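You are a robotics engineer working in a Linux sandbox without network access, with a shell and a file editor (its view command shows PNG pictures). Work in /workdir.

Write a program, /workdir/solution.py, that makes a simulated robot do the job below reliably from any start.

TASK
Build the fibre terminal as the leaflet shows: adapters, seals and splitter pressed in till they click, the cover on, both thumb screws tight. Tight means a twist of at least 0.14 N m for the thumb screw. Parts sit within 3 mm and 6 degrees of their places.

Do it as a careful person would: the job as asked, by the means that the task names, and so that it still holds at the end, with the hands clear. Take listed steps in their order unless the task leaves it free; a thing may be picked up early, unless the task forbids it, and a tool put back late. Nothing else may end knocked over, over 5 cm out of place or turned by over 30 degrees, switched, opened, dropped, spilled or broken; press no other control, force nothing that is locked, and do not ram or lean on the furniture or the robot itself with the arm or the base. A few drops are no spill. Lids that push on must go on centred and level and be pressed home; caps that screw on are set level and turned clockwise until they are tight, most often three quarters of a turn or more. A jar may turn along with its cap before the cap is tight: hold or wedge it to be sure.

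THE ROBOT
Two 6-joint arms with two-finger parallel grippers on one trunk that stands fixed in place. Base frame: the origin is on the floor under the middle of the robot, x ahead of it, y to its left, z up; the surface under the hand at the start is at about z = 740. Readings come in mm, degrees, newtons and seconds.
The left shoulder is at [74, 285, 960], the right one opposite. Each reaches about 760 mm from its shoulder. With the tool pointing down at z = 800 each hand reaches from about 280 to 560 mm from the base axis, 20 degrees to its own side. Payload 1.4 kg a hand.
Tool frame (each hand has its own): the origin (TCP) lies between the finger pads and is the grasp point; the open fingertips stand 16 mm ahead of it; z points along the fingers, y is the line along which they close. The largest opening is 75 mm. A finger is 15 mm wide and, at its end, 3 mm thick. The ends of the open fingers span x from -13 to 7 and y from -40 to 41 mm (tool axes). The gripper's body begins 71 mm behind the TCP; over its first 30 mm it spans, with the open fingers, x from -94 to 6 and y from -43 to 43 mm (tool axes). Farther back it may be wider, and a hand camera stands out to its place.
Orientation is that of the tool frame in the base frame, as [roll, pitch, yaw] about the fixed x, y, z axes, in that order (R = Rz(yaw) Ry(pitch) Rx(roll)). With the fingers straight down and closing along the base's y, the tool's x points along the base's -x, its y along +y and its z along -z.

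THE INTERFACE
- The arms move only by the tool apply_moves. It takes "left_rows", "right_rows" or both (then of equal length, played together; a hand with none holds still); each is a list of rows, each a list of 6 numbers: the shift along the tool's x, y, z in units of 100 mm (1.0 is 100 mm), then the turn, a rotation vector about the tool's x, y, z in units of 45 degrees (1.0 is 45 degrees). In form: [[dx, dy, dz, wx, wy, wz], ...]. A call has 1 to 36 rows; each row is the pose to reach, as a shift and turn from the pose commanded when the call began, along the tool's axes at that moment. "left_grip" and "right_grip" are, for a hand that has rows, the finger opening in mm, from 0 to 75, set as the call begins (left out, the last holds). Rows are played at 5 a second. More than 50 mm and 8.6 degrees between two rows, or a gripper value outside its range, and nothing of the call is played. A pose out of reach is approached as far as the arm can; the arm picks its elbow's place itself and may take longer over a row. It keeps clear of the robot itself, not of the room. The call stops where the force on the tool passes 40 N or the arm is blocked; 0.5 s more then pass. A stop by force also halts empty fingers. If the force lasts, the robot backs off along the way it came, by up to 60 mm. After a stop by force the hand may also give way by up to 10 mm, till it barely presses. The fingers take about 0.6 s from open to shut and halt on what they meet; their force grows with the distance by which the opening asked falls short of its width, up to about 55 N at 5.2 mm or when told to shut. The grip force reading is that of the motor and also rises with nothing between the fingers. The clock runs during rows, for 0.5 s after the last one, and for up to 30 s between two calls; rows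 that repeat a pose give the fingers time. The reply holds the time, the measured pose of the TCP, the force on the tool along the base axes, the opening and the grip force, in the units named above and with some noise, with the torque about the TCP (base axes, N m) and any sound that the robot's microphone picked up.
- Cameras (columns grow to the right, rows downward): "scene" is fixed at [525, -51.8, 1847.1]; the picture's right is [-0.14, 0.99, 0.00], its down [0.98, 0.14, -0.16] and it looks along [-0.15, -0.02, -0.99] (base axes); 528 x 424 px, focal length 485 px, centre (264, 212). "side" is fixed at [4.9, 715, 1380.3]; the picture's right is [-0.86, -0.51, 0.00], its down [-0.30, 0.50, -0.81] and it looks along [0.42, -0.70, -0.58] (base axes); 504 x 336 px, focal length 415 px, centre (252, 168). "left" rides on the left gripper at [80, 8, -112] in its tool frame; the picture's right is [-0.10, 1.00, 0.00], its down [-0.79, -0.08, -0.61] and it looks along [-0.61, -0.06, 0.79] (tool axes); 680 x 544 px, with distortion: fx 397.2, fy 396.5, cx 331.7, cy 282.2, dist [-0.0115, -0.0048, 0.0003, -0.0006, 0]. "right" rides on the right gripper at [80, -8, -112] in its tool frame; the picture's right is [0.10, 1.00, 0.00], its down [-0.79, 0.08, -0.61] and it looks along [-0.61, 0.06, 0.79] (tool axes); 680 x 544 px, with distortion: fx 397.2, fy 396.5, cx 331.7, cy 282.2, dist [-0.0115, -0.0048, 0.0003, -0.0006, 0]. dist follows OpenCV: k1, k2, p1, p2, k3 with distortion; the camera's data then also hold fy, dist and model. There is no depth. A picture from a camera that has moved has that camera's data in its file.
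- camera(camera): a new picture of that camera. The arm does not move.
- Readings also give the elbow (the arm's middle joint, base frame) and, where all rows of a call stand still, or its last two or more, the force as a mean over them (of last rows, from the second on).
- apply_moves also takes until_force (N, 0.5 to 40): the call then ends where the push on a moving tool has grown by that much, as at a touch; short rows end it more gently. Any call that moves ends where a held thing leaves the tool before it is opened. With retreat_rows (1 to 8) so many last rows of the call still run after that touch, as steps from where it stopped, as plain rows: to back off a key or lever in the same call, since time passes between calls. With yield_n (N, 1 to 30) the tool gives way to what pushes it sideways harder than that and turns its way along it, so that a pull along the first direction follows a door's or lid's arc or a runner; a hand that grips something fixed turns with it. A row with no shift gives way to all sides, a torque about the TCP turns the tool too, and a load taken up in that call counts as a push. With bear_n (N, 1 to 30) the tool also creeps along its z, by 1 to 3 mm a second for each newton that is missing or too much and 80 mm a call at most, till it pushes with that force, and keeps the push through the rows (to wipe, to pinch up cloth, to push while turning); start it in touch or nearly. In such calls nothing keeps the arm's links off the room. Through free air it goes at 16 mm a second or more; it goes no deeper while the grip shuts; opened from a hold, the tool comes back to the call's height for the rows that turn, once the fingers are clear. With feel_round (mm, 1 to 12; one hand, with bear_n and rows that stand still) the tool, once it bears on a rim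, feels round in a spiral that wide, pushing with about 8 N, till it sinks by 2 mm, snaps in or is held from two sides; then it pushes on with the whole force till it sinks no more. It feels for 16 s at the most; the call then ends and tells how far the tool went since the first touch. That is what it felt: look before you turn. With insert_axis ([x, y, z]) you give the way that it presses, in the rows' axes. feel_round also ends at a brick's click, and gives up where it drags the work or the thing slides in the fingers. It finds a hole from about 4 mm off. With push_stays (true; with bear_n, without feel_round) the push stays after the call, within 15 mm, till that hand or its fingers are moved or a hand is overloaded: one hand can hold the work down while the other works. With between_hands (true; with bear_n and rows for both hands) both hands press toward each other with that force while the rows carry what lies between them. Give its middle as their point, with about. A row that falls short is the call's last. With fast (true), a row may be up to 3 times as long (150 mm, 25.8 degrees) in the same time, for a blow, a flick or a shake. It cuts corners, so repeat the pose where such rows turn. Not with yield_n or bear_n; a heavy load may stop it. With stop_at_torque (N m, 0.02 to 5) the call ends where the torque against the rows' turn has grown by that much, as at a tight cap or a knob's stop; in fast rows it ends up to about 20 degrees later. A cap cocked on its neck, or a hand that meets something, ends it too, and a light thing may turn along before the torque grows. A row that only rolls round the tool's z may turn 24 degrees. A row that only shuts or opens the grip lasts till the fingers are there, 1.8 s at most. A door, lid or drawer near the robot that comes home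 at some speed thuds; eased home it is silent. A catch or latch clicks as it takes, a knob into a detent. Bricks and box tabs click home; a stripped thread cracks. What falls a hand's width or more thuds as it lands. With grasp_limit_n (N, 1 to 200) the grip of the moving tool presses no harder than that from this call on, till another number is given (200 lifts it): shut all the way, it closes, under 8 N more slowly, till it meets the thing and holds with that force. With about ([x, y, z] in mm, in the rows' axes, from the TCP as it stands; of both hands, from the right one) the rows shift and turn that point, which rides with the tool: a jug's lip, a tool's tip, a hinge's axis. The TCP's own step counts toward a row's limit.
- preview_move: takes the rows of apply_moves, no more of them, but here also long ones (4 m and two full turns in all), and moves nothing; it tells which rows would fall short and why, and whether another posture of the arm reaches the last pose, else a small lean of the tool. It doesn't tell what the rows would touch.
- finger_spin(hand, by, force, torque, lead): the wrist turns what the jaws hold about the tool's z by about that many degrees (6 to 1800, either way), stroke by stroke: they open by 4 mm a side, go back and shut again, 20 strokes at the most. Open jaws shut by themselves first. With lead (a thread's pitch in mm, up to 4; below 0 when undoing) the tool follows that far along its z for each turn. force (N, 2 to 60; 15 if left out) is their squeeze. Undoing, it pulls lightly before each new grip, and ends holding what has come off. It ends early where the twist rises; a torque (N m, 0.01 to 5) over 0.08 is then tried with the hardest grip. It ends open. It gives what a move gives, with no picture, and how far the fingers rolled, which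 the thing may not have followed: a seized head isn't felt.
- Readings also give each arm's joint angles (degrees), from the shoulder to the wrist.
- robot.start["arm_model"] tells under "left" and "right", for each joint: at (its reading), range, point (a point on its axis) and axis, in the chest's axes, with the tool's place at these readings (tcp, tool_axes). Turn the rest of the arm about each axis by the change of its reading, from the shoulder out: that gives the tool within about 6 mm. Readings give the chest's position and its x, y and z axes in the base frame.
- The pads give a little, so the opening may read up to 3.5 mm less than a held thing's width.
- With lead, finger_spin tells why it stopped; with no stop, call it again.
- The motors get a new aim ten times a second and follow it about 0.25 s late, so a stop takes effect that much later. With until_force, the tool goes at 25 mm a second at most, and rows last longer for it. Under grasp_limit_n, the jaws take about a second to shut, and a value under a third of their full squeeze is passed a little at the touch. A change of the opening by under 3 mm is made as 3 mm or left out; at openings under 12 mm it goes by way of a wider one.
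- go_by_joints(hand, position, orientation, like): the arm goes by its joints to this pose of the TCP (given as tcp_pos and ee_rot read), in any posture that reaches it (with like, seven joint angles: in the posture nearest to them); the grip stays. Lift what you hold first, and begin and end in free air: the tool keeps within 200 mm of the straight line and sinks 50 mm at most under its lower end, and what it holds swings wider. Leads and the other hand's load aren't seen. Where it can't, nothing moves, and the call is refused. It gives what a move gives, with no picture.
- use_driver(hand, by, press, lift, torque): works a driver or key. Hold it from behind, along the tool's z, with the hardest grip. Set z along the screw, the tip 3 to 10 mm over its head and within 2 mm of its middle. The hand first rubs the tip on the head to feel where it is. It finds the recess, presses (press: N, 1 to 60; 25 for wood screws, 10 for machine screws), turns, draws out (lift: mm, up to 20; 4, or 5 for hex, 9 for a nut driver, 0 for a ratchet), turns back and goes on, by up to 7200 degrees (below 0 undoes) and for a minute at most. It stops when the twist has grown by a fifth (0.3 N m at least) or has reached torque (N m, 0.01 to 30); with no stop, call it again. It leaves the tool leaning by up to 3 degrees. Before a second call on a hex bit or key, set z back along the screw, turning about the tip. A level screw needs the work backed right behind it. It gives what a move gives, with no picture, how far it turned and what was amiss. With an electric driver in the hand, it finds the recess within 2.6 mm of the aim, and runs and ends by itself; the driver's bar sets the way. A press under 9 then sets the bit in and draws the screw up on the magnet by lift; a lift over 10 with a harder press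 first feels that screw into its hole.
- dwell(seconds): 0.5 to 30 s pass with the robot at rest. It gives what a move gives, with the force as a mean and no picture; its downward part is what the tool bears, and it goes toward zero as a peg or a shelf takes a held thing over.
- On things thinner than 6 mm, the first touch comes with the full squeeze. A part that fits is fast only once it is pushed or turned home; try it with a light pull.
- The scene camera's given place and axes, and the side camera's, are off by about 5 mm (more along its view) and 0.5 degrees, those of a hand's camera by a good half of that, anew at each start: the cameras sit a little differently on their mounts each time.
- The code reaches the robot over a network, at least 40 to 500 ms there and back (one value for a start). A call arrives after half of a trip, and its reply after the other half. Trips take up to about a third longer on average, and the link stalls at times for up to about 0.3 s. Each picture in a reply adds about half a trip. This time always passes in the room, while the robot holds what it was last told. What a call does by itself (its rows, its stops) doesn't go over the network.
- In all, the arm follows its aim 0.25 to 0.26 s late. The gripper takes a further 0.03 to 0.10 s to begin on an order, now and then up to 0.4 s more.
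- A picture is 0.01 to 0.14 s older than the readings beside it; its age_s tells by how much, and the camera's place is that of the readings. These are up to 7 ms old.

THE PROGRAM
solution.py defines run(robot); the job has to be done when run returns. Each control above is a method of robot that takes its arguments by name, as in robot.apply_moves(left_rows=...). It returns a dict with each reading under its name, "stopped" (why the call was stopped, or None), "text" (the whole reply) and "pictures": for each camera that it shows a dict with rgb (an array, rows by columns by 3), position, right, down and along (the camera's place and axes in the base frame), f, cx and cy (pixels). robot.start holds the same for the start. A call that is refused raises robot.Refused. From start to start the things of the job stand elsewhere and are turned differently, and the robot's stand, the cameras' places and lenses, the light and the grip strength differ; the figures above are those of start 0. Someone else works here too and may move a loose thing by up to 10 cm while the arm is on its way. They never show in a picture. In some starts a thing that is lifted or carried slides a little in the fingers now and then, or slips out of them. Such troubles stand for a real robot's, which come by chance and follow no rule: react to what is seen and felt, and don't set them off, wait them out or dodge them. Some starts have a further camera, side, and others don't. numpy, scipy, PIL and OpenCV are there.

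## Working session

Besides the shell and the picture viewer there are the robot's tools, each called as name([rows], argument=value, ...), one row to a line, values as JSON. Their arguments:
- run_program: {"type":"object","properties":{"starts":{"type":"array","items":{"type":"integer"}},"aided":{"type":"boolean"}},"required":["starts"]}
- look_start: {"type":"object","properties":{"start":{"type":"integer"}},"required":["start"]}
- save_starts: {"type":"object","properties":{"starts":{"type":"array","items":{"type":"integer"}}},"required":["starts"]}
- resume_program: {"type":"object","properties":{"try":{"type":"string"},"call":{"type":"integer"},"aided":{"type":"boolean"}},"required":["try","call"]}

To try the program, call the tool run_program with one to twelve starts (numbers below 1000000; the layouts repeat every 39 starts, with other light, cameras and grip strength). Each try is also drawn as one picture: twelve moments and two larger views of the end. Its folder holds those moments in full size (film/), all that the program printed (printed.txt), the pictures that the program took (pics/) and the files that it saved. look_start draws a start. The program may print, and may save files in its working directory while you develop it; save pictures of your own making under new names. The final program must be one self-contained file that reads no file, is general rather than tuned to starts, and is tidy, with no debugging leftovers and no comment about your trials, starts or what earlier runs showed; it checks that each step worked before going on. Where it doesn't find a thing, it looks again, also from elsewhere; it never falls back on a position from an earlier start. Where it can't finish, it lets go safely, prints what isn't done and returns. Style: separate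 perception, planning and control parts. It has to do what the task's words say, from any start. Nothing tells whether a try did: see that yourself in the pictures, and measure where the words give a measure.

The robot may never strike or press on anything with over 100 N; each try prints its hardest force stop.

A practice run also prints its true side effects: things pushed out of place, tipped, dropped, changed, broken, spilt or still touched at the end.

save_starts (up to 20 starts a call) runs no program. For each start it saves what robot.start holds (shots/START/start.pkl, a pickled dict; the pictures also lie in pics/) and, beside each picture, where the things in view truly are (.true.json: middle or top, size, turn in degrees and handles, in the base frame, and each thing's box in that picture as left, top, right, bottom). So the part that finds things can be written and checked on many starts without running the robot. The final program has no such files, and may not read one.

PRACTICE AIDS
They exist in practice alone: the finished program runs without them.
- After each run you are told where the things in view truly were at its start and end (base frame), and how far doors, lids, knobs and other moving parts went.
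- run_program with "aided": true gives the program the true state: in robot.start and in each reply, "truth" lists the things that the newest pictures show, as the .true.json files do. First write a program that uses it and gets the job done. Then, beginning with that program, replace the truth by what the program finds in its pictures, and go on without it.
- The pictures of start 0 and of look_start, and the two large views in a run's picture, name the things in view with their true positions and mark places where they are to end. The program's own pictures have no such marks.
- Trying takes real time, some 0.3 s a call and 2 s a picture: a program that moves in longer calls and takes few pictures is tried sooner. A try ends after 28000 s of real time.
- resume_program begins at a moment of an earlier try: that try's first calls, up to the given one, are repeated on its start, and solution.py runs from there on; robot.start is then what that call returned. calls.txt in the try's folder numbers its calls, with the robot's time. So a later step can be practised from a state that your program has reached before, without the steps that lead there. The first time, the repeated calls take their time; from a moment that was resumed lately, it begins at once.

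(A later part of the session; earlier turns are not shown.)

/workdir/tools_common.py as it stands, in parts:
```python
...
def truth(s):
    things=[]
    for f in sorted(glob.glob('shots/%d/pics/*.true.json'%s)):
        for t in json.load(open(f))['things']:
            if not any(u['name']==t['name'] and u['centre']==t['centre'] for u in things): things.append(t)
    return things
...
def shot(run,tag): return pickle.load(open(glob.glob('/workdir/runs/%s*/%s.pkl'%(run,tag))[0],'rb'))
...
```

```bash
cd /workdir; ls; ls dev src runs; wc -l src/* dev/*
```

```text
dev
pics
runs
shots
solution.py
src
start0
tmp
tools_common.py
dev:
__pycache__
base.py
load.py
pfit.py
viz.py

runs:
002_start1
004_start0
005_start0
006_start0
007_start0
008_start0
008_start1
008_start2
009_start1
009_start12
009_start18
009_start19
009_start30
009_start33

src:
a_geometry.py
b_shape.py
c_edges.py
    102 src/a_geometry.py
    117 src/b_shape.py
    202 src/c_edges.py
      0 dev/__pycache__
     65 dev/base.py
      5 dev/load.py
     39 dev/pfit.py
     26 dev/viz.py
    556 totalwc: dev/__pycache__: Is a directory
```

```bash
cd /workdir; cat src/a_geometry.py src/b_shape.py src/c_edges.py
```

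```text
import itertools
from dataclasses import dataclass, field

import cv2
import numpy as np
from scipy.optimize import least_squares
from scipy.spatial.transform import Rotation

# =============================================================================
# Geometry. Poses are 4 x 4 matrices, in mm; angles are in degrees.
# =============================================================================

X, Y, Z = np.eye(3)


def unit(v):
    v = np.asarray(v, float)
    return v / np.maximum(np.linalg.norm(v, axis=-1, keepdims=True), 1e-12)


def frame(rotation=None, origin=(0, 0, 0)):
    pose = np.eye(4)
    if rotation is not None:
        pose[:3, :3] = rotation
    pose[:3, 3] = origin
    return pose


def shift(x=0.0, y=0.0, z=0.0):
    return frame(None, (x, y, z))


def turn(axis, angle):
    """Pose of a turn about the x (0), y (1) or z (2) axis."""
    c, s = np.cos(np.radians(angle)), np.sin(np.radians(angle))
    i, j = (axis + 1) % 3, (axis + 2) % 3
    pose = np.eye(4)
    pose[i, i], pose[i, j], pose[j, i], pose[j, j] = c, -s, s, c
    return pose


def planar(x, y, z, yaw):
    return shift(x, y, z) @ turn(2, yaw)


def inverse(pose):
    return frame(pose[:3, :3].T, -pose[:3, :3].T @ pose[:3, 3])


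def carry(pose, points):
    return np.asarray(points, float) @ pose[:3, :3].T + pose[:3, 3]


def from_twist(twist):
    """Pose from three shifts and a rotation vector."""
    return frame(cv2.Rodrigues(np.radians(np.asarray(twist[3:], float)))[0], twist[:3])


def to_twist(pose):
    return np.r_[pose[:3, 3], Rotation.from_matrix(pose[:3, :3]).as_rotvec(degrees=True)]


def twist_map(pose):
    """Matrix that takes a small twist in the frame `pose` into the parent frame."""
    rot, p = pose[:3, :3], pose[:3, 3]
    lever = np.radians(np.cross(p, rot.T).T)
    return np.block([[rot, lever], [np.zeros((3, 3)), rot]])


def spread(sigmas, about=None):
    """Covariance of a twist with these deviations, given in the frame `about`."""
    cov = np.diag(np.square(np.asarray(sigmas, float)))
    if about is None:
        return cov
    jac = twist_map(about)
    return jac @ cov @ jac.T


def blend(a, b, share):
    return a @ from_twist(to_twist(inverse(a) @ b) * share)


def gap(a, b):
    """Distance and angle between two poses."""
    twist = to_twist(inverse(a) @ b)
    return np.linalg.norm(twist[:3]), np.linalg.norm(twist[3:])


def heading(vector):
    return np.degrees(np.arctan2(vector[1], vector[0]))


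def wrap(angle, period=360.0):
    return (angle + period / 2) % period - period / 2


def angle_between(a, b):
    return np.degrees(np.arccos(np.clip(unit(a) @ unit(b), -1, 1)))


def raised(pose, height):
    return shift(z=height) @ pose
# =============================================================================
# Shapes: edges to look for, and solids that hide them and are to be kept clear of
# =============================================================================

TABLE_COLOUR = (145, 148, 156)


class Shape:
    def __init__(self, colour, spacing, backdrop=TABLE_COLOUR):
        self.colour, self.spacing, self.backdrop = colour, spacing, np.array(backdrop, float)
        self.runs, self.boxes, self.rods, self.outlines = [], [], [], []
        self.table = None

    def _add(self, points, *columns):
        columns = [np.broadcast_to(np.asarray(c, float), points.shape) for c in columns]
        self.runs.append(np.stack([points, *columns]))

    def crease(self, start, end, normal_a, normal_b, colour=None):
        """A straight convex edge between two faces."""
        start, end = np.array(start, float), np.array(end, float)
        count = max(1, round(np.linalg.norm(end - start) / self.spacing))
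        points = start + np.outer((np.arange(count) + 0.5) / count, end - start)
        colour = colour or self.colour
        self._add(points, unit(end - start), normal_a, normal_b, -normal_b, -normal_a, colour, colour)

    def rim(self, corners, height, outward=1, face=1, colour=None):
        """The edges of a level face along an anticlockwise path; outward is -1 round an opening."""
        for a, b in zip(corners, corners[1:]):
            side = outward * unit([b[1] - a[1], a[0] - b[0], 0])
            self.crease((*a, height), (*b, height), face * Z, side, colour)

    def border(self, corners, height, inside, outside):
        """A change of colour on a level face, round an anticlockwise path."""
        for a, b in zip(corners, corners[1:]):
            start, end = np.array([*a, height], float), np.array([*b, height], float)
            count = max(1, round(np.linalg.norm(end - start) / self.spacing))
            points = start + np.outer((np.arange(count) + 0.5) / count, end - start)
            inward = np.cross(Z, unit(end - start))
            self._add(points, unit(end - start), Z, Z, inward, -inward, inside, outside)

    def _round(self, x, y, height, radius):
        count = 4 * max(3, round(radius * 1.6 / self.spacing))
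        angles = (np.arange(count) + 0.5) * 2 * np.pi / count
        radial = np.c_[np.cos(angles), np.sin(angles), np.zeros(count)]
        return np.array([x, y, height]) + radius * radial, radial

    def circle(self, x, y, height, radius, outward=1, face=1, colour=None):
        points, radial = self._round(x, y, height, radius)
        colour = colour or self.colour
        self._add(points, np.cross(Z, radial), face * Z, outward * radial,
                  -outward * radial, -face * Z, colour, colour)

    def spot(self, x, y, height, radius, inside, outside, face=1):
        """A round change of colour on a level face."""
        points, radial = self._round(x, y, height, radius)
        self._add(points, np.cross(Z, radial), face * Z, face * Z, -radial, radial, inside, outside)

    def solid(self, low, high):
        self.boxes.append((low, high))

    def block(self, low, high):
        """A box with its twelve edges."""
        self.solid(low, high)
        ends = (np.array(low, float), np.array(high, float))
        for axis, first, second in itertools.product(range(3), (0, 1), (0, 1)):
            i, j = (axis + 1) % 3, (axis + 2) % 3
            start, end = ends[0].copy(), ends[1].copy()
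            start[i] = end[i] = ends[first][i]
            start[j] = end[j] = ends[second][j]
            self.crease(start, end, np.eye(3)[i] * (2 * first - 1), np.eye(3)[j] * (2 * second - 1))

    def rod(self, x, y, bottom, top, radius, outline=None):
        """An upright cylinder; with a colour as `outline`, its two sides count as edges."""
        self.rods.append((x, y, bottom, top, radius))
        if outline:
            self.outlines.append((x, y, bottom, top, radius, outline))

    def samples(self, eye):
        """Points, tangents, both faces' normals, both inward directions and both colours."""
        if self.table is None:
            self.table = np.concatenate(self.runs, 1)
        parts = [self.table]
        for x, y, bottom, top, radius, colour in self.outlines:
            count = max(1, round((top - bottom) / self.spacing))
            heights = bottom + (np.arange(count) + 0.5) / count * (top - bottom)
            away = np.array([eye[0] - x, eye[1] - y, 0])
            cos = min(radius / max(np.linalg.norm(away), 1e-6), 1.0)
            for side in (-1, 1):
                radial = cos * unit(away) + side * np.sqrt(1 - cos ** 2) * np.cross(Z, unit(away))
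                points = np.array([x, y, 0]) + radius * radial + np.outer(heights, Z)
                columns = (Z, unit(away), -unit(away), -radial, -radial, colour, colour)
                parts.append(np.stack([points, *(np.broadcast_to(c, points.shape) for c in columns)]))
        return np.concatenate(parts, 1)

    def blocks(self, points, eye, skin=0.25):
        """Which points the shape's own solids hide from the eye."""
        rays = unit(eye - points)
        rays = np.where(np.abs(rays) < 1e-6, 1e-6, rays)
        hit = np.zeros(len(points), bool)
        if self.boxes:
            boxes = np.array(self.boxes, float)
            a = (boxes[:, 0] + skin - points[:, None]) / rays[:, None]
            b = (boxes[:, 1] - skin - points[:, None]) / rays[:, None]
            hit |= np.any(np.maximum(np.minimum(a, b).max(2), 0.3) < np.maximum(a, b).min(2), 1)
        for x, y, bottom, top, radius in self.rods:
            offset, flat = points[:, :2] - [x, y], np.sum(rays[:, :2] ** 2, 1)
            nearest = -np.sum(offset * rays[:, :2], 1) / flat
            inside = nearest ** 2 - (np.sum(offset ** 2, 1) - (radius - skin) ** 2) / flat
            half = np.sqrt(np.maximum(inside, 0))
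            a, b = (bottom + skin - points[:, 2]) / rays[:, 2], (top - skin - points[:, 2]) / rays[:, 2]
            enter = np.maximum(np.maximum(nearest - half, np.minimum(a, b)), 0.3)
            hit |= enter < np.minimum(nearest + half, np.maximum(a, b))
        return hit


def rectangle(x0, y0, x1, y1):
    return [(x0, y0), (x1, y0), (x1, y1), (x0, y1), (x0, y0)]
# =============================================================================
# Perception: fitting edge models to pictures
# =============================================================================


class View:
    """One picture with its lens, and a mask of what the hand hides in it."""

    def __init__(self, picture):
        self.rgb = np.asarray(picture["rgb"], np.float32)
        self.smooth = cv2.GaussianBlur(self.rgb, (0, 0), 0.6)
        self.focal = np.array([picture["f"], picture.get("fy", picture["f"])], float)
        self.centre = np.array([picture["cx"], picture["cy"]], float) - 0.5
        self.lens = np.array(picture.get("dist", np.zeros(5)), float)
        axes = np.column_stack([picture["right"], picture["down"], picture["along"]])
        u, _, vt = np.linalg.svd(axes)
        self.read_pose = frame(u @ vt, picture["position"])
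        self.pose = self.read_pose
        self.hidden = np.zeros(self.rgb.shape[:2], np.uint8)

    def project(self, points):
        """Pixels of points given in the camera's frame."""
        xy = points[..., :2] / np.maximum(points[..., 2:], 1.0)
        x, y = xy[..., 0], xy[..., 1]
        r2 = np.minimum(x * x + y * y, 3.0)
        k1, k2, p1, p2, k3 = self.lens
        radial = 1 + r2 * (k1 + r2 * (k2 + r2 * k3))
        bent = np.stack([x * radial + 2 * p1 * x * y + p2 * (r2 + 2 * x * x),
                         y * radial + p1 * (r2 + 2 * y * y) + 2 * p2 * x * y], -1)
        return bent * self.focal + self.centre

    def pixels(self, points):
        """Pixels of points given in the base frame."""
        return self.project(carry(inverse(self.pose), points))

    def on_level(self, pixels, height):
        """Where the rays through these pixels meet a level plane."""
        matrix = np.array([[self.focal[0], 0, self.centre[0]], [0, self.focal[1], self.centre[1]], [0, 0, 1]])
        flat = cv2.undistortPoints(np.asarray(pixels, float).reshape(-1, 1, 2), matrix, self.lens)[:, 0]
        rays = np.c_[flat, np.ones(len(flat))] @ self.pose[:3, :3].T
        reach = (height - self.pose[2, 3]) / np.minimum(rays[:, 2], -1e-3)
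        return self.pose[:3, 3] + rays * reach[:, None]

    def hide(self, points, border=3, mask=None):
        """Mask the convex outline of points given in the camera's frame."""
        mask = self.hidden if mask is None else mask
        hull = cv2.convexHull(np.clip(self.project(points), -3000, 3000).round().astype(np.int32))
        cv2.fillConvexPoly(mask, hull, 1)
        if border:
            cv2.polylines(mask, [hull], True, 1, 2 * border + 1)

    def shows(self, pixels, mask=None, border=4):
        mask = self.hidden if mask is None else mask
        rows, cols = mask.shape
        inside = np.all((pixels >= border) & (pixels < [cols - border, rows - border]), -1)
        at = np.clip(pixels.round().astype(int), 0, [cols - 1, rows - 1])
        return inside & (mask[at[..., 1], at[..., 0]] == 0)

    def colours(self, pixels):
        grid = np.asarray(pixels, np.float32).reshape(len(pixels), -1, 2)
        found = cv2.remap(self.smooth, grid, None, cv2.INTER_LINEAR, borderMode=cv2.BORDER_REPLICATE)
        return found.reshape(*np.shape(pixels)[:-1], 3)


@dataclass
class Edges:
    """Edge samples of a shape as one camera sees them."""
    points: np.ndarray
    tangents: np.ndarray
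    inward: np.ndarray
    contrast: np.ndarray
    index: np.ndarray

    def only(self, keep):
        return Edges(*(a[keep] for a in (self.points, self.tangents, self.inward, self.contrast, self.index)))

    def in_picture(self, view, pose):
        """Points in the camera's frame, their pixels, and the normals toward each edge's own face."""
        points = carry(pose, self.points)
        pixels = view.project(points)
        along = unit(view.project(points + 0.2 * self.tangents @ pose[:3, :3].T) - pixels)
        normals = np.c_[-along[:, 1], along[:, 0]]
        side = view.project(points + 0.2 * self.inward @ pose[:3, :3].T) - pixels
        return points, pixels, normals * np.where(np.sum(side * normals, 1) < 0, -1, 1)[:, None]


def visible_edges(view, shape, pose, mask=None):
    """The edges of `shape` at `pose` (in the camera's frame) that show, with the colour step due at each."""
    eye = inverse(pose)[:3, 3]
    up = pose[:3, :3].T @ view.pose[2, :3]
    points, tangents, normal_a, normal_b, inward_a, inward_b, colour_a, colour_b = shape.samples(eye)
    sight = unit(eye - points)
    facing_a, facing_b = np.sum(normal_a * sight, 1), np.sum(normal_b * sight, 1)
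    front_a, front_b = facing_a > 0, facing_b > 0
    lit_a = colour_a * (0.68 + 0.32 * normal_a @ up)[:, None]
    lit_b = colour_b * (0.68 + 0.32 * normal_b @ up)[:, None]
    own = np.where(front_a[:, None], lit_a, lit_b)
    other = np.where((front_a & front_b)[:, None], lit_b, shape.backdrop)
    inward = np.where(front_a[:, None], inward_a, inward_b)
    step = own - other
    grazing = front_a & front_b & (np.minimum(facing_a, facing_b) < 0.12)
    keep = (front_a | front_b) & ~grazing & (np.linalg.norm(step, axis=1) > 7)
    keep &= np.abs(np.sum(tangents * sight, 1)) < 0.95
    in_camera = carry(pose, points)
    keep &= (in_camera[:, 2] > 30) & view.shows(view.project(in_camera), mask)
    keep[keep] = ~shape.blocks(points[keep], eye)
    return Edges(points, tangents, inward, unit(step), np.arange(len(points))).only(keep)


def edge_responses(view, pixels, normals, contrast, offsets):
    """Strength of the due colour step at offsets along each normal, in [0, 1), and its raw size."""
    along = np.c_[normals[:, 1], -normals[:, 0]]
    line = pixels[:, None] + offsets[None, :, None] * normals[:, None]
    colours = sum(view.colours(line + k * along[:, None]) for k in (-1.2, 0, 1.2)) / 3
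    slope = np.gradient(np.einsum("nkc,nc->nk", colours, contrast), offsets, axis=1)
    relative = np.maximum(slope, 0) / (colours.mean(2) + 25)
    return relative / (relative + 0.025), slope


def match_edges(view, pixels, normals, contrast, reach):
    """Offset along each normal to the likeliest edge within `reach` pixels, and its strength."""
    offsets = np.arange(-np.ceil(reach) - 1, np.ceil(reach) + 1.1, 0.5)
    strength, slope = edge_responses(view, pixels, normals, contrast, offsets)
    peak = (slope[:, 1:-1] >= slope[:, :-2]) & (slope[:, 1:-1] > slope[:, 2:])
    nearness = np.exp(-0.5 * (offsets[1:-1] / (0.6 * reach + 0.5)) ** 2)
    merit = peak * strength[:, 1:-1] ** 2 * nearness
    best, rows = merit.argmax(1) + 1, np.arange(len(pixels))
    before, at, after = (slope[rows, best + k] for k in (-1, 0, 1))
    fine = np.clip(0.5 * (before - after) / np.minimum(before - 2 * at + after, -1e-6), -0.5, 0.5)
    return offsets[best] + 0.5 * fine, np.where(merit.max(1) > 0, strength[rows, best], 0)


def edge_jacobian(view, pose, edges, points, normals):
    """How far each edge moves along its normal per unit of the shape's own twist."""
    lens = np.c_[normals * view.focal, -np.sum(normals * view.focal * points[:, :2], 1) / points[:, 2]]
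    by_shift = (lens / points[:, 2:]) @ pose[:3, :3]
    return np.c_[by_shift, np.radians(np.cross(edges.points, by_shift))]


@dataclass
class Fit:
    pose: np.ndarray
    cov: np.ndarray
    quality: float
    count: int


def refine(view, shape, start, prior, cov, reaches=(4, 2.5, 1.5, 1.5), mask=None):
    """Pull the shape's pose from `start` onto the picture's edges, held by the prior and its covariance."""
    pose, belief = start, np.linalg.inv(cov)
    for reach in reaches:
        edges = visible_edges(view, shape, pose, mask)
        if len(edges.points) < 12:
            return Fit(prior, cov, 0.0, 0)
        _, pixels, normals = edges.in_picture(view, pose)
        offsets, strength = match_edges(view, pixels, normals, edges.contrast, reach)
        found = pixels + offsets[:, None] * normals
        noise = 0.35 * np.sqrt(max(len(pixels) / 25, 1))
        for _ in range(4):
            points = carry(pose, edges.points)
            miss = np.sum((found - view.project(points)) * normals, 1)
            weight = strength ** 2 / (1 + (miss / (0.35 * reach)) ** 2) / noise ** 2
            jac = edge_jacobian(view, pose, edges, points, normals)
            info = jac.T @ (jac * weight[:, None]) + belief
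            pull = jac.T @ (weight * miss) - belief @ to_twist(inverse(prior) @ pose)
            pose = pose @ from_twist(np.linalg.solve(info, pull))
    quality = np.mean(np.minimum(strength / 0.5, 1) * np.exp(-0.5 * (miss / 0.8) ** 2))
    return Fit(pose, np.linalg.inv(info), float(quality), len(miss))


def slide(view, shape, pose, reach, mask=None, keep=1):
    """The best few poses that shift the shape in the picture by up to `reach` pixels, with their scores."""
    edges = visible_edges(view, shape, pose, mask)
    if len(edges.points) < 12:
        return []
    edges = edges.only(np.linspace(0, len(edges.points) - 1, min(len(edges.points), 220)).astype(int))
    _, pixels, normals = edges.in_picture(view, pose)
    span = int(np.ceil(reach * 1.42)) + 1
    strength, _ = edge_responses(view, pixels, normals, edges.contrast, np.arange(-span, span + 1.0))
    strength = cv2.dilate(strength.astype(np.float32), np.ones((1, 3), np.uint8))
    steps = np.arange(-reach, reach + 0.1, 1.0 if reach < 15 else 2.0)
    moves = np.stack(np.meshgrid(steps, steps), -1)
    across = (moves @ normals.T).round().astype(int) + span
    score = strength[np.arange(len(pixels)), across].mean(-1).astype(np.float32)
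    tops = np.argwhere(score >= cv2.dilate(score, np.ones((5, 5), np.uint8)))
    tops = sorted(map(tuple, tops), key=lambda at: -score[at])[:keep]
    middle = carry(pose, edges.points.mean(0))
    found = []
    for at in tops:
        target = middle + np.r_[moves[at] / view.focal * middle[2], 0]
        swing = np.degrees(np.cross(unit(middle), unit(target)))
        found.append((float(score[at]), from_twist(np.r_[0, 0, 0, swing]) @ pose))
    return found


def search(view, shape, guesses, cov, reach, mask=None, tries=3):
    """Best fit from any of the guessed poses, each of which may be `reach` pixels off."""
    starts = [(score, pose, guess) for guess in guesses
              for score, pose in slide(view, shape, guess, reach, mask, tries)]
    starts.sort(key=lambda start: -start[0])
    fits = [refine(view, shape, pose, guess, cov, (6, 4, 2.5, 1.5, 1.5), mask) for _, pose, guess in starts[:tries]]
    return max(fits, key=lambda fit: fit.quality, default=Fit(guesses[0], cov, 0.0, 0))
```

```bash
cd /workdir; cat dev/base.py dev/load.py dev/viz.py dev/pfit.py tools_common.py solution.py
```

```text
import numpy as np, pickle, os
from scipy.spatial.transform import Rotation as Rot
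def Rm(rpy): return Rot.from_euler('xyz',rpy,degrees=True).as_matrix()
def rpy(R): return Rot.from_matrix(R).as_euler('xyz',degrees=True)
def rx(a): c,s=np.cos(np.radians(a)),np.sin(np.radians(a)); return np.array([[1,0,0],[0,c,-s],[0,s,c]])
def ry(a): c,s=np.cos(np.radians(a)),np.sin(np.radians(a)); return np.array([[c,0,s],[0,1,0],[-s,0,c]])
def rz(a): c,s=np.cos(np.radians(a)),np.sin(np.radians(a)); return np.array([[c,-s,0],[s,c,0],[0,0,1]])
DOWN=np.diag([-1.,1,-1])
def down(yaw=0,pitch=0,roll=0):
    """pitch>0: fingers point forward (away from the camera side)"""
    return rz(yaw)@rx(roll)@ry(-pitch)@DOWN
SIGN={'left':-1,'right':1}
def fk(h,q):
    s=SIGN[h]; p=np.array([60,-300.*s,960]); R=rz(s*q[0])
    p=p+R@[20,0,0]; R=R@ry(q[1]); p=p+R@[0,0,264]; R=R@ry(q[3]-90); p=p+R@[245,0,60]
    R=R@ry(q[4]-90); p=p+R@[0,0,-74]; R=R@rx(-s*(q[5]-90))@rz(-s*q[6]); p=p+R@[-44,0,-166.3]
    return p,R@DOWN
def ik(h,p,R):
    s=SIGN[h]; W=np.array(p,float)-R@[44,0,166.3]-[60,-300.*s,960]
    th=np.degrees(np.arctan2(W[1],W[0])); M=rz(-th)@R@DOWN
    a,b,c=Rot.from_matrix(M).as_euler('YXZ',degrees=True)
    w=rz(-th)@W-ry(a)@[0,0,-74]-[20,0,0]; d=np.hypot(w[0],w[2]); L2=np.hypot(245,60)
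    ce=(d*d-264**2-L2**2)/(2*264*L2)
    if abs(ce)>1: return None
    e=np.degrees(np.arccos(ce))
    q2=np.degrees(np.arctan2(w[0],w[2])-np.arctan2(L2*np.sin(np.radians(e)),264+L2*ce))
    q4=e+np.degrees(np.arctan2(60,245))
    return np.array([s*th,q2,0,q4,a+180-q2-q4,90-s*b,-s*c])
LO=np.array([-148,-88,-1e3,2,-88,2,-118]);HI=np.array([173,118,1e3,175,88,178,118])
def margin(h,p,R):
    q=ik(h,p,R)
    if q is None: return -99
    return min((q-LO).min(),(HI-q).min(),q[3]-20)
class Arm:
    def __init__(s,robot,h,log):
        s.r=robot;s.h=h;s.log=log
        s.p=np.array(robot.start[h+'_tcp_pos'],float);s.R=Rm(robot.start[h+'_ee_rot']);s.o=robot.start
    def rows(s,poses):
        return [list(s.R.T@(np.array(p,float)-s.p)/100)+list(Rot.from_matrix(s.R.T@R).as_rotvec(degrees=True)/45) for p,R in poses]
    def play(s,poses,grip=None,quiet=False,**kw):
        a={s.h+'_rows':s.rows(poses)}
        if grip is not None:a[s.h+'_grip']=grip
        o=s.r.apply_moves(**a,**kw); s.o=o
        s.p=np.array(poses[-1][0],float);s.R=poses[-1][1]
        if not quiet: s.show(o)
        return o
    def show(s,o):
        h=s.h; e=np.array(o[h+'_tcp_pos'])-s.p
        print(h[0],o['time_s'],'cmd',np.round(s.p,1),'err',np.round(e,1),np.round(Rot.from_matrix(Rm(o[h+'_ee_rot'])@s.R.T).as_rotvec(degrees=True),1),'q',o[h+'_joint angles'],'F',o[h+'_force'],'w',o[h+'_grip_width'],o[h+'_grasp_force'],o['stopped'] or '',o.get('sound',''))
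    def go(s,p,R,grip=None,hold=2,step=35,**kw):
        p=np.array(p,float)
        if margin(s.h,p,R)<0: print('UNREACHABLE',p,ik(s.h,p,R)); return
        w=Rot.from_matrix(s.R.T@R).as_rotvec(degrees=True)
        n=int(max(1,np.ceil(np.linalg.norm(p-s.p)/step),np.ceil(np.linalg.norm(w)/8)))
        poses=[(s.p+(p-s.p)*min(k,n)/n,s.R@Rot.from_rotvec(w*min(k,n)/n,degrees=True).as_matrix()) for k in range(1,n+1+hold)]
        return s.play(poses,grip,**kw)
    def joints(s,p,R):
        q=ik(s.h,p,R)
        if margin(s.h,p,R)<0: print('UNREACHABLE',p,q); return
        o=s.r.go_by_joints(hand=s.h,position=list(map(float,p)),orientation=list(rpy(R)),like=list(q)); s.o=o
        s.p=np.array(p,float);s.R=R; s.show(o); return o
    def pic(s,tag):
        o=s.r.camera(camera=s.h); P=o['pictures'][s.h]
        pickle.dump(dict(pic=P,read={k:v for k,v in s.o.items() if k!='pictures'},truth=o.get('truth'),hand=s.h),open('%s.pkl'%tag,'wb'))
        return P
import glob,sys
sys.path.insert(0,'/workdir')
def load(ns,names):
    for n in names:
        for f in sorted(glob.glob('/workdir/src/%s*.py'%n)): exec(compile(open(f).read(),f,'exec'),ns)
from tools_common import *
def overlay(ns,view,items,scale=2,box=None,g=1.0,mask=None):
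    im=gamma(view.rgb[:,:,::-1].clip(0,255),g)
    im=cv2.resize(im,None,fx=scale,fy=scale,interpolation=cv2.INTER_CUBIC)
    for shape,pose in items:
        e=ns['visible_edges'](view,shape,pose,mask)
        if not len(e.points): continue
        _,px,n=e.in_picture(view,pose)
        off,st=ns['match_edges'](view,px,n,e.contrast,1.5)
        for p,o,s in zip(px,off,st):
            c=(0,160,0) if abs(o)<0.6 and s>0.3 else ((255,0,0) if abs(o)<1.5 and s>0.3 else (0,0,255))
            q=(p+0.5)*scale-0.5
            cv2.circle(im,(int(round(q[0]*8)),int(round(q[1]*8))),9,c,-1,cv2.LINE_AA,3)
    if box is not None: im=im[int(box[1]*scale):int(box[3]*scale),int(box[0]*scale):int(box[2]*scale)]
    return np.ascontiguousarray(im)
def ortho(ns,view,pose,z,x0,x1,y0,y1,s=6,grid=10):
    xs=np.arange(x0,x1,1/s);ys=np.arange(y1,y0,-1/s)
    P=np.stack([*np.meshgrid(xs,ys),np.full((len(ys),len(xs)),z)],-1)
    px=view.project(ns['carry'](pose,P)).astype(np.float32)
    im=cv2.remap(view.rgb,px,None,cv2.INTER_CUBIC).clip(0,255).astype(np.uint8)[:,:,::-1].copy()
    for x in range(int(np.ceil(x0/grid))*grid,int(x1),grid):
        for y in range(int(np.ceil(y0/grid))*grid,int(y1),grid):
            cv2.drawMarker(im,(int(round((x-x0)*s)),int(round((y1-y)*s))),(0,0,255),cv2.MARKER_CROSS,5,1)
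        cv2.putText(im,str(x),(int((x-x0)*s)-10,12),0,0.35,(255,0,0))
    for y in range(int(np.ceil(y0/grid))*grid,int(y1),grid): cv2.putText(im,str(y),(2,int((y1-y)*s)+4),0,0.35,(255,0,0))
    return im
import numpy as np, builtins
class Replay:
    def __init__(s): s.log=[];s.k=None
    def __call__(s,x):
        if s.k is None: s.log.append(builtins.round(x)); return s.log[-1]
        s.k+=1; return s.log[s.k-1]
def pfit(ns,build,params,free,items,reaches=(3,2,1.5,1.5),sig=1.5):
    """items: list of dict(view,pose,prior,cov,arg)"""
    carry,from_twist,inverse,to_twist=ns['carry'],ns['from_twist'],ns['inverse'],ns['to_twist']
    params=dict(params);p0=dict(params)
    for reach in reaches:
        H=np.eye(len(free))/sig**2;g=np.array([(p0[k]-params[k])/sig**2 for k in free]);allm=[];Q=[];cache={}
        for it in items:
            v=it['view'];arg=it.get('arg');eye=inverse(it['pose'])[:3,3]
            if arg not in cache:
                rp=Replay();ns['round']=rp;sh=build(params,arg);alts=[]
                for k in free:
                    rp.k=0;q=dict(params);q[k]+=0.02;alts.append(build(q,arg))
                del ns['round'];cache[arg]=sh,alts
            sh,alts=cache[arg]
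            f=ns['refine'](v,sh,it['pose'],it['prior'],it['cov'],(reach,reach));it['pose']=T=f.pose;it['q']=f.quality;Q.append(f.quality)
            if f.count<12: continue
            eye=inverse(T)[:3,3]
            e=ns['visible_edges'](v,sh,T);pts,px,n=e.in_picture(v,T)
            off,st=ns['match_edges'](v,px,n,e.contrast,reach)
            w=st**2/(1+(off/(0.35*reach))**2)/0.7**2
            rp=Replay();ns['round']=rp;sh.samples(eye);J=[]
            for a in alts:
                rp.k=0;P=a.samples(eye)[0][e.index];J.append(np.sum((v.project(carry(T,P))-px)*n,1)/0.02)
            del ns['round']
            J=np.array(J).T;B=ns['edge_jacobian'](v,T,e,pts,n);bel=np.linalg.inv(it['cov'])
            BB=B.T@(B*w[:,None])+bel;JB=J.T@(B*w[:,None]);gb=B.T@(w*off)-bel@to_twist(inverse(it['prior'])@T)
            H+=J.T@(J*w[:,None])-JB@np.linalg.solve(BB,JB.T);g+=J.T@(w*off)-JB@np.linalg.solve(BB,gb);allm+=list(off[st>0.3])
        d=np.linalg.solve(H,g)
        for k,x in zip(free,d): params[k]+=x
        print('reach',reach,'quality %.3f'%np.mean(Q),'mad %.3f'%np.median(np.abs(allm)),'step %.2f'%np.abs(d).max())
    sd=np.sqrt(np.diag(np.linalg.inv(H)))
    print(' '.join('%s=%.2f(%.2f)'%(k,params[k],s) for k,s in zip(free,sd)))
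    return params
import json,pickle,glob,os
import numpy as np, cv2
def truth(s):
    things=[]
    for f in sorted(glob.glob('shots/%d/pics/*.true.json'%s)):
        for t in json.load(open(f))['things']:
            if not any(u['name']==t['name'] and u['centre']==t['centre'] for u in things): things.append(t)
    return things
def start(s): return pickle.load(open('shots/%d/start.pkl'%s,'rb'))
def montage(ims,cols,scale=1.0):
    ims=[cv2.resize(i,None,fx=scale,fy=scale,interpolation=cv2.INTER_AREA if scale<1 else cv2.INTER_CUBIC) for i in ims]
    h=max(i.shape[0] for i in ims); w=max(i.shape[1] for i in ims)
    rows=(len(ims)+cols-1)//cols
    out=np.zeros((rows*h,cols*w,3),np.uint8)
    for k,i in enumerate(ims):
        out[(k//cols)*h:(k//cols)*h+i.shape[0],(k%cols)*w:(k%cols)*w+i.shape[1]]=i
    return out
def shot(run,tag): return pickle.load(open(glob.glob('/workdir/runs/%s*/%s.pkl'%(run,tag))[0],'rb'))
def bgr(d): return np.ascontiguousarray(d['pic']['rgb'][:,:,::-1])
def gamma(im,g): return (255*(im/255.)**g).astype(np.uint8)
def crop(im,c,r,s):
    M=np.array([[s,0,r*s-c[0]*s],[0,s,r*s-c[1]*s]],float)
    return cv2.warpAffine(im,M,(int(2*r*s),int(2*r*s)),flags=cv2.INTER_CUBIC)
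def centre_of(d,name,k=0):
    b=[t for t in d['truth'] if t['name']==name][k]
    P=d['pic'];v=np.array(b['centre'])-P['position']
    return np.array([P['cx']+P['f']*v@P['right']/(v@P['along']),P['cy']+P['f']*v@P['down']/(v@P['along'])])
import sys; sys.path.insert(0,'/workdir/dev')
from base import *
def azim(h,p): return np.degrees(np.arctan2(p[1]+300*SIGN[h],p[0]-60))
def good(h,p,R):
    q=ik(h,p,R)
    return q is not None and margin(h,p,R)>4 and 35<q[3]<140
def run(robot):
    A={h:Arm(robot,h,None) for h in ('left','right')}
    rng=np.random.default_rng(int(abs(robot.start['right_tcp_pos'][1])*10))
    home={'left':[330,400,930],'right':[330,-400,930]}
    for h in A: A[h].joints(home[h],down(0))
    P=robot.camera(camera='scene');pickle.dump(dict(pic=P['pictures']['scene'],truth=P['truth']),open('scene.pkl','wb'))
    c=np.array([t for t in P['truth'] if t['name']=='terminal case'][0]['centre'])
    for h,a in A.items():
        for w in (75,50,27,13,0):
            a.go(a.p,a.R,grip=w,hold=5,quiet=True); a.pic('fing_%s_%d'%(h,w))
        a.go(a.p,a.R,grip=50,quiet=True)
        k=0
        for it in range(3000):
            p=c+[rng.uniform(-100,70),rng.uniform(-90,90),rng.uniform(65,130)]
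            R=down(azim(h,p)+rng.uniform(-100,100),rng.choice([0,0,rng.uniform(-25,30)]),rng.choice([0,0,0,rng.uniform(-15,15)]))
            if not good(h,p,R): continue
            cam=p+R@[80,0,-112];d=c-cam;d/=np.linalg.norm(d)
            if d@R@[-0.5,0,0.86]<0.93 or (p+R@[-94,0,-71])[0]>c[0]+130: continue
            if k==0: a.joints(p+[0,0,0],R)
            else:
                q0=ik(h,a.p,a.R);q1=ik(h,p,R);n=int(max(np.abs(q1-q0).max()/5,np.linalg.norm(p-a.p)/25))+1
                if n>32: continue
                poses=[fk(h,q0+(q1-q0)*min(i/n,1)) for i in range(1,n+3)]
                if min(x[0][2] for x in poses)<815: continue
                o=a.play(poses)
                if any('out of reach' in kk for kk in o): print(o['text']); a.joints(p,R)
            a.pic('case_%s_%d'%(h,k));k+=1
            if k==16: break
        a.joints(home[h],down(0))
```

View /workdir/start0/pics/000_scene.png

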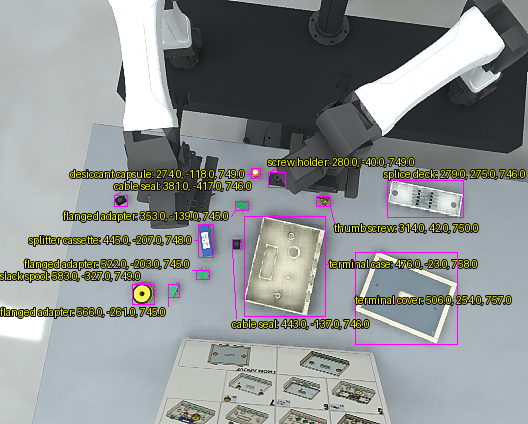

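```bash
cd /workdir; ls tmp pics start0 start0/pics; python -c "
from tools_common import *
for t in truth(0): print({k:v for k,v in t.items() if k!='box'})
d=shot('009_start12','case_left_0'); print(d['read']); print({k:v for k,v in d['pic'].items() if k!='rgb'})
"
```

```text
pics:

start0:
pics

start0/pics:
000_left.json
000_left.png
000_right.json
000_right.png
000_scene.json
000_scene.png
000_side.json
000_side.png

tmp:
a.png
b.png
c1.py
c2.py
casepose.pkl
f1.py
k.py
m0.png
m12.png
m24.png
m36.png
{'name': 'terminal case', 'centre': [476.0, -23.0, 758.0], 'size': [190.0, 140.0, 37.0], 'yaw': 175.0, 'tilt': 0, 'foot_top_z': [740.0, 777.0]}
{'name': 'slack spool', 'centre': [583.0, -327.0, 749.0], 'size': [43.0, 43.0, 18.0], 'yaw': 158.0, 'tilt': 0, 'foot_top_z': [740.0, 758.0]}
{'name': 'desiccant capsule', 'centre': [274.0, -118.0, 749.0], 'size': [20.0, 20.0, 18.0], 'yaw': -65.0, 'tilt': 0, 'foot_top_z': [740.0, 758.0]}
{'name': 'splice deck', 'centre': [279.0, 275.0, 746.0], 'size': [164.0, 52.0, 12.0], 'yaw': 86.0, 'tilt': 0, 'foot_top_z': [740.0, 752.0]}
{'name': 'terminal cover', 'centre': [506.0, 254.0, 757.0], 'size': [190.0, 140.0, 35.0], 'yaw': -104.0, 'tilt': 0, 'foot_top_z': [740.0, 775.0], 'handles': [[506.0, 254.0, 765.0]]}
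{'name': 'flanged adapter', 'centre': [299.0, -274.0, 745.0], 'size': [22.0, 27.0, 10.0], 'yaw': 168.0, 'tilt': 0, 'foot_top_z': [740.0, 749.0]}
{'name': 'flanged adapter', 'centre': [522.0, -203.0, 745.0], 'size': [22.0, 27.0, 10.0], 'yaw': -5.0, 'tilt': 0, 'foot_top_z': [740.0, 749.0]}
{'name': 'flanged adapter', 'centre': [566.0, -261.0, 745.0], 'size': [22.0, 27.0, 10.0], 'yaw': -109.0, 'tilt': 0, 'foot_top_z': [740.0, 749.0]}
{'name': 'flanged adapter', 'centre': [353.0, -139.0, 745.0], 'size': [22.0, 27.0, 10.0], 'yaw': -11.0, 'tilt': 0, 'foot_top_z': [740.0, 749.0]}
{'name': 'cable seal', 'centre': [381.0, -417.0, 746.0], 'size': [22.0, 13.0, 16.0], 'yaw': -51.0, 'tilt': 90, 'foot_top_z': [740.0, 753.0]}
{'name': 'cable seal', 'centre': [443.0, -137.0, 746.0], 'size': [22.0, 13.0, 16.0], 'yaw': 3.0, 'tilt': 90, 'foot_top_z': [740.0, 753.0]}
{'name': 'splitter cassette', 'centre': [445.0, -207.0, 748.0], 'size': [70.0, 22.0, 16.0], 'yaw': -162.0, 'tilt': 0, 'foot_top_z': [740.0, 756.0]}
{'name': 'thumb screw', 'centre': [342.0, -215.0, 750.0], 'size': [22.0, 21.0, 30.0], 'yaw': 26.0, 'tilt': 90, 'foot_top_z': [740.0, 761.0]}
{'name': 'thumb screw', 'centre': [314.0, 42.0, 750.0], 'size': [22.0, 21.0, 30.0], 'yaw': 162.0, 'tilt': 90, 'foot_top_z': [740.0, 761.0]}
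{'name': 'screw holder', 'centre': [280.0, -40.0, 749.0], 'size': [90.0, 32.0, 19.0], 'yaw': -90.0, 'tilt': 0, 'foot_top_z': [740.0, 759.0]}
{'stopped': None, 'text': 'time_s: 18.6\nleft_tcp_pos: [378.5, 95.1, 851.9]\nleft_ee_rot: [179.9, 0.4, 108.5]\nleft_force: [-5.4, 2.1, -0.6]\nleft_ft_torque: [-0.06, -0.01, 0.02]\nleft_grip_width: 50.4\nleft_grasp_force: 0.0\nleft_joint angles: [36.5, 35.7, 0.0, 87.1, 56.9, 89.8, -35.0]\nleft_elbow: [199.9, 197.0, 1175.0]\nright_tcp_pos: [330.5, -402.1, 932.3]\nright_ee_rot: [-179.5, 0.2, 179.8]\nright_force: [0.2, 0.2, 0.6]\nright_ft_torque: [-0.01, -0.02, -0.03]\nright_grip_width: 74.9\nright_grasp_force: 0.0\nright_joint angles: [-17.8, 13.4, 0.0, 100.5, 65.8, 90.4, -17.6]\nright_elbow: [137.0, -325.1, 1217.0]\nchest position: [-0.1, -0.2, 960.0]\nchest axes: [[1.0, -0.0001, 0.0], [0.0001, 1.0, 0.0], [0.0, 0.0, 1.0]]', 'time_s': 18.6, 'left_tcp_pos': [378.5, 95.1, 851.9], 'left_ee_rot': [179.9, 0.4, 108.5], 'left_force': [-5.4, 2.1, -0.6], 'left_ft_torque': [-0.06, -0.01, 0.02], 'left_grip_width': 50.4, 'left_grasp_force': 0.0, 'left_joint angles': [36.5, 35.7, 0.0, 87.1, 56.9, 89.8, -35.0], 'left_elbow': [199.9, 197.0, 1175.0], 'right_tcp_pos': [330.5, -402.1, 932.3], 'right_ee_rot': [-179.5, 0.2, 179.8], 'right_force': [0.2, 0.2, 0.6], 'right_ft_torque': [-0.01, -0.02, -0.03], 'right_grip_width': 74.9, 'right_grasp_force': 0.0, 'right_joint angles': [-17.8, 13.4, 0.0, 100.5, 65.8, 90.4, -17.6], 'right_elbow': [137.0, -325.1, 1217.0], 'chest position': [-0.1, -0.2, 960.0], 'chest axes': [[1.0, -0.0001, 0.0], [0.0001, 1.0, 0.0], [0.0, 0.0, 1.0]], 'truth': [{'name': 'terminal case', 'centre': [425.0, 37.0, 758.0], 'size': [190.0, 140.0, 37.0], 'yaw': -95.0, 'tilt': 0, 'foot_top_z': [740.0, 777.0]}, {'name': 'slack spool', 'centre':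 [566.0, -94.0, 749.0], 'size': [43.0, 43.0, 18.0], 'yaw': 178.0, 'tilt': 0, 'foot_top_z': [740.0, 758.0]}, {'name': 'desiccant capsule', 'centre': [453.0, -148.0, 749.0], 'size': [20.0, 20.0, 18.0], 'yaw': -147.0, 'tilt': 0, 'foot_top_z': [740.0, 758.0]}, {'name': 'splice deck', 'centre': [301.0, 242.0, 746.0], 'size': [164.0, 52.0, 12.0], 'yaw': -90.0, 'tilt': 0, 'foot_top_z': [740.0, 752.0]}, {'name': 'terminal cover', 'centre': [476.0, 303.0, 757.0], 'size': [190.0, 140.0, 35.0], 'yaw': 0.0, 'tilt': 0, 'foot_top_z': [740.0, 775.0], 'handles': [[476.0, 303.0, 765.0]]}, {'name': 'flanged adapter', 'centre': [492.0, -355.0, 745.0], 'size': [22.0, 27.0, 10.0], 'yaw': 98.0, 'tilt': 0, 'foot_top_z': [740.0, 749.0]}, {'name': 'flanged adapter', 'centre': [252.0, -175.0, 745.0], 'size': [22.0, 27.0, 10.0], 'yaw': -89.0, 'tilt': 0, 'foot_top_z': [740.0, 749.0]}, {'name': 'flanged adapter', 'centre': [300.0, -251.0, 745.0], 'size': [22.0, 27.0, 10.0], 'yaw': 66.0, 'tilt': 0, 'foot_top_z': [740.0, 749.0]}, {'name': 'flanged adapter', 'centre': [355.0, -128.0, 745.0], 'size': [22.0, 27.0, 10.0], 'yaw': -98.0, 'tilt': 0, 'foot_top_z': [740.0, 749.0]}, {'name': 'cable seal', 'centre': [340.0, -341.0, 746.0], 'size': [22.0, 13.0, 16.0], 'yaw': -86.0, 'tilt': 90, 'foot_top_z': [740.0, 753.0]}, {'name': 'cable seal', 'centre': [371.0, -197.0, 746.0], 'size': [22.0, 13.0, 16.0], 'yaw': -87.0, 'tilt': 90, 'foot_top_z': [740.0, 753.0]}, {'name': 'splitter cassette', 'centre': [423.0, -367.0, 748.0], 'size': [70.0, 22.0, 16.0], 'yaw': 165.0, 'tilt': 0, 'foot_top_z': [740.0, 756.0]}, {'name': 'thumb screw', 'centre': [279.0, 102.0, 750.0], 'size': [22.0, 21.0, 30.0], 'yaw': -55.0, 'tilt': 90, 'foot_top_z': [740.0, 761.0]}, {'name': 'thumb screw', 'centre': [240.0, 222.0, 750.0], 'size': [22.0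, 21.0, 30.0], 'yaw': -20.0, 'tilt': 90, 'foot_top_z': [740.0, 761.0]}, {'name': 'screw holder', 'centre': [280.0, 10.0, 749.0], 'size': [90.0, 32.0, 19.0], 'yaw': -90.0, 'tilt': 0, 'foot_top_z': [740.0, 759.0]}, {'name': 'leaflet', 'centre': [742.0, -37.0, 873.0], 'size': [420.0, 193.0, 265.0], 'yaw': -81.0, 'tilt': 0, 'foot_top_z': [740.0, 1005.0]}]}
{'position': array([360.9, 175. , 963.6]), 'right': array([ 0.976 ,  0.2176, -0.0011]), 'down': array([ 0.1719, -0.7681,  0.6168]), 'along': array([ 0.1333, -0.6022, -0.7872]), 'f': 397.2, 'cx': 331.7, 'cy': 282.2, 'fy': 396.5, 'dist': array([-0.0115, -0.0048,  0.0003, -0.0006,  0.    ]), 'model': 'radial', 'age_s': 0.099}
```

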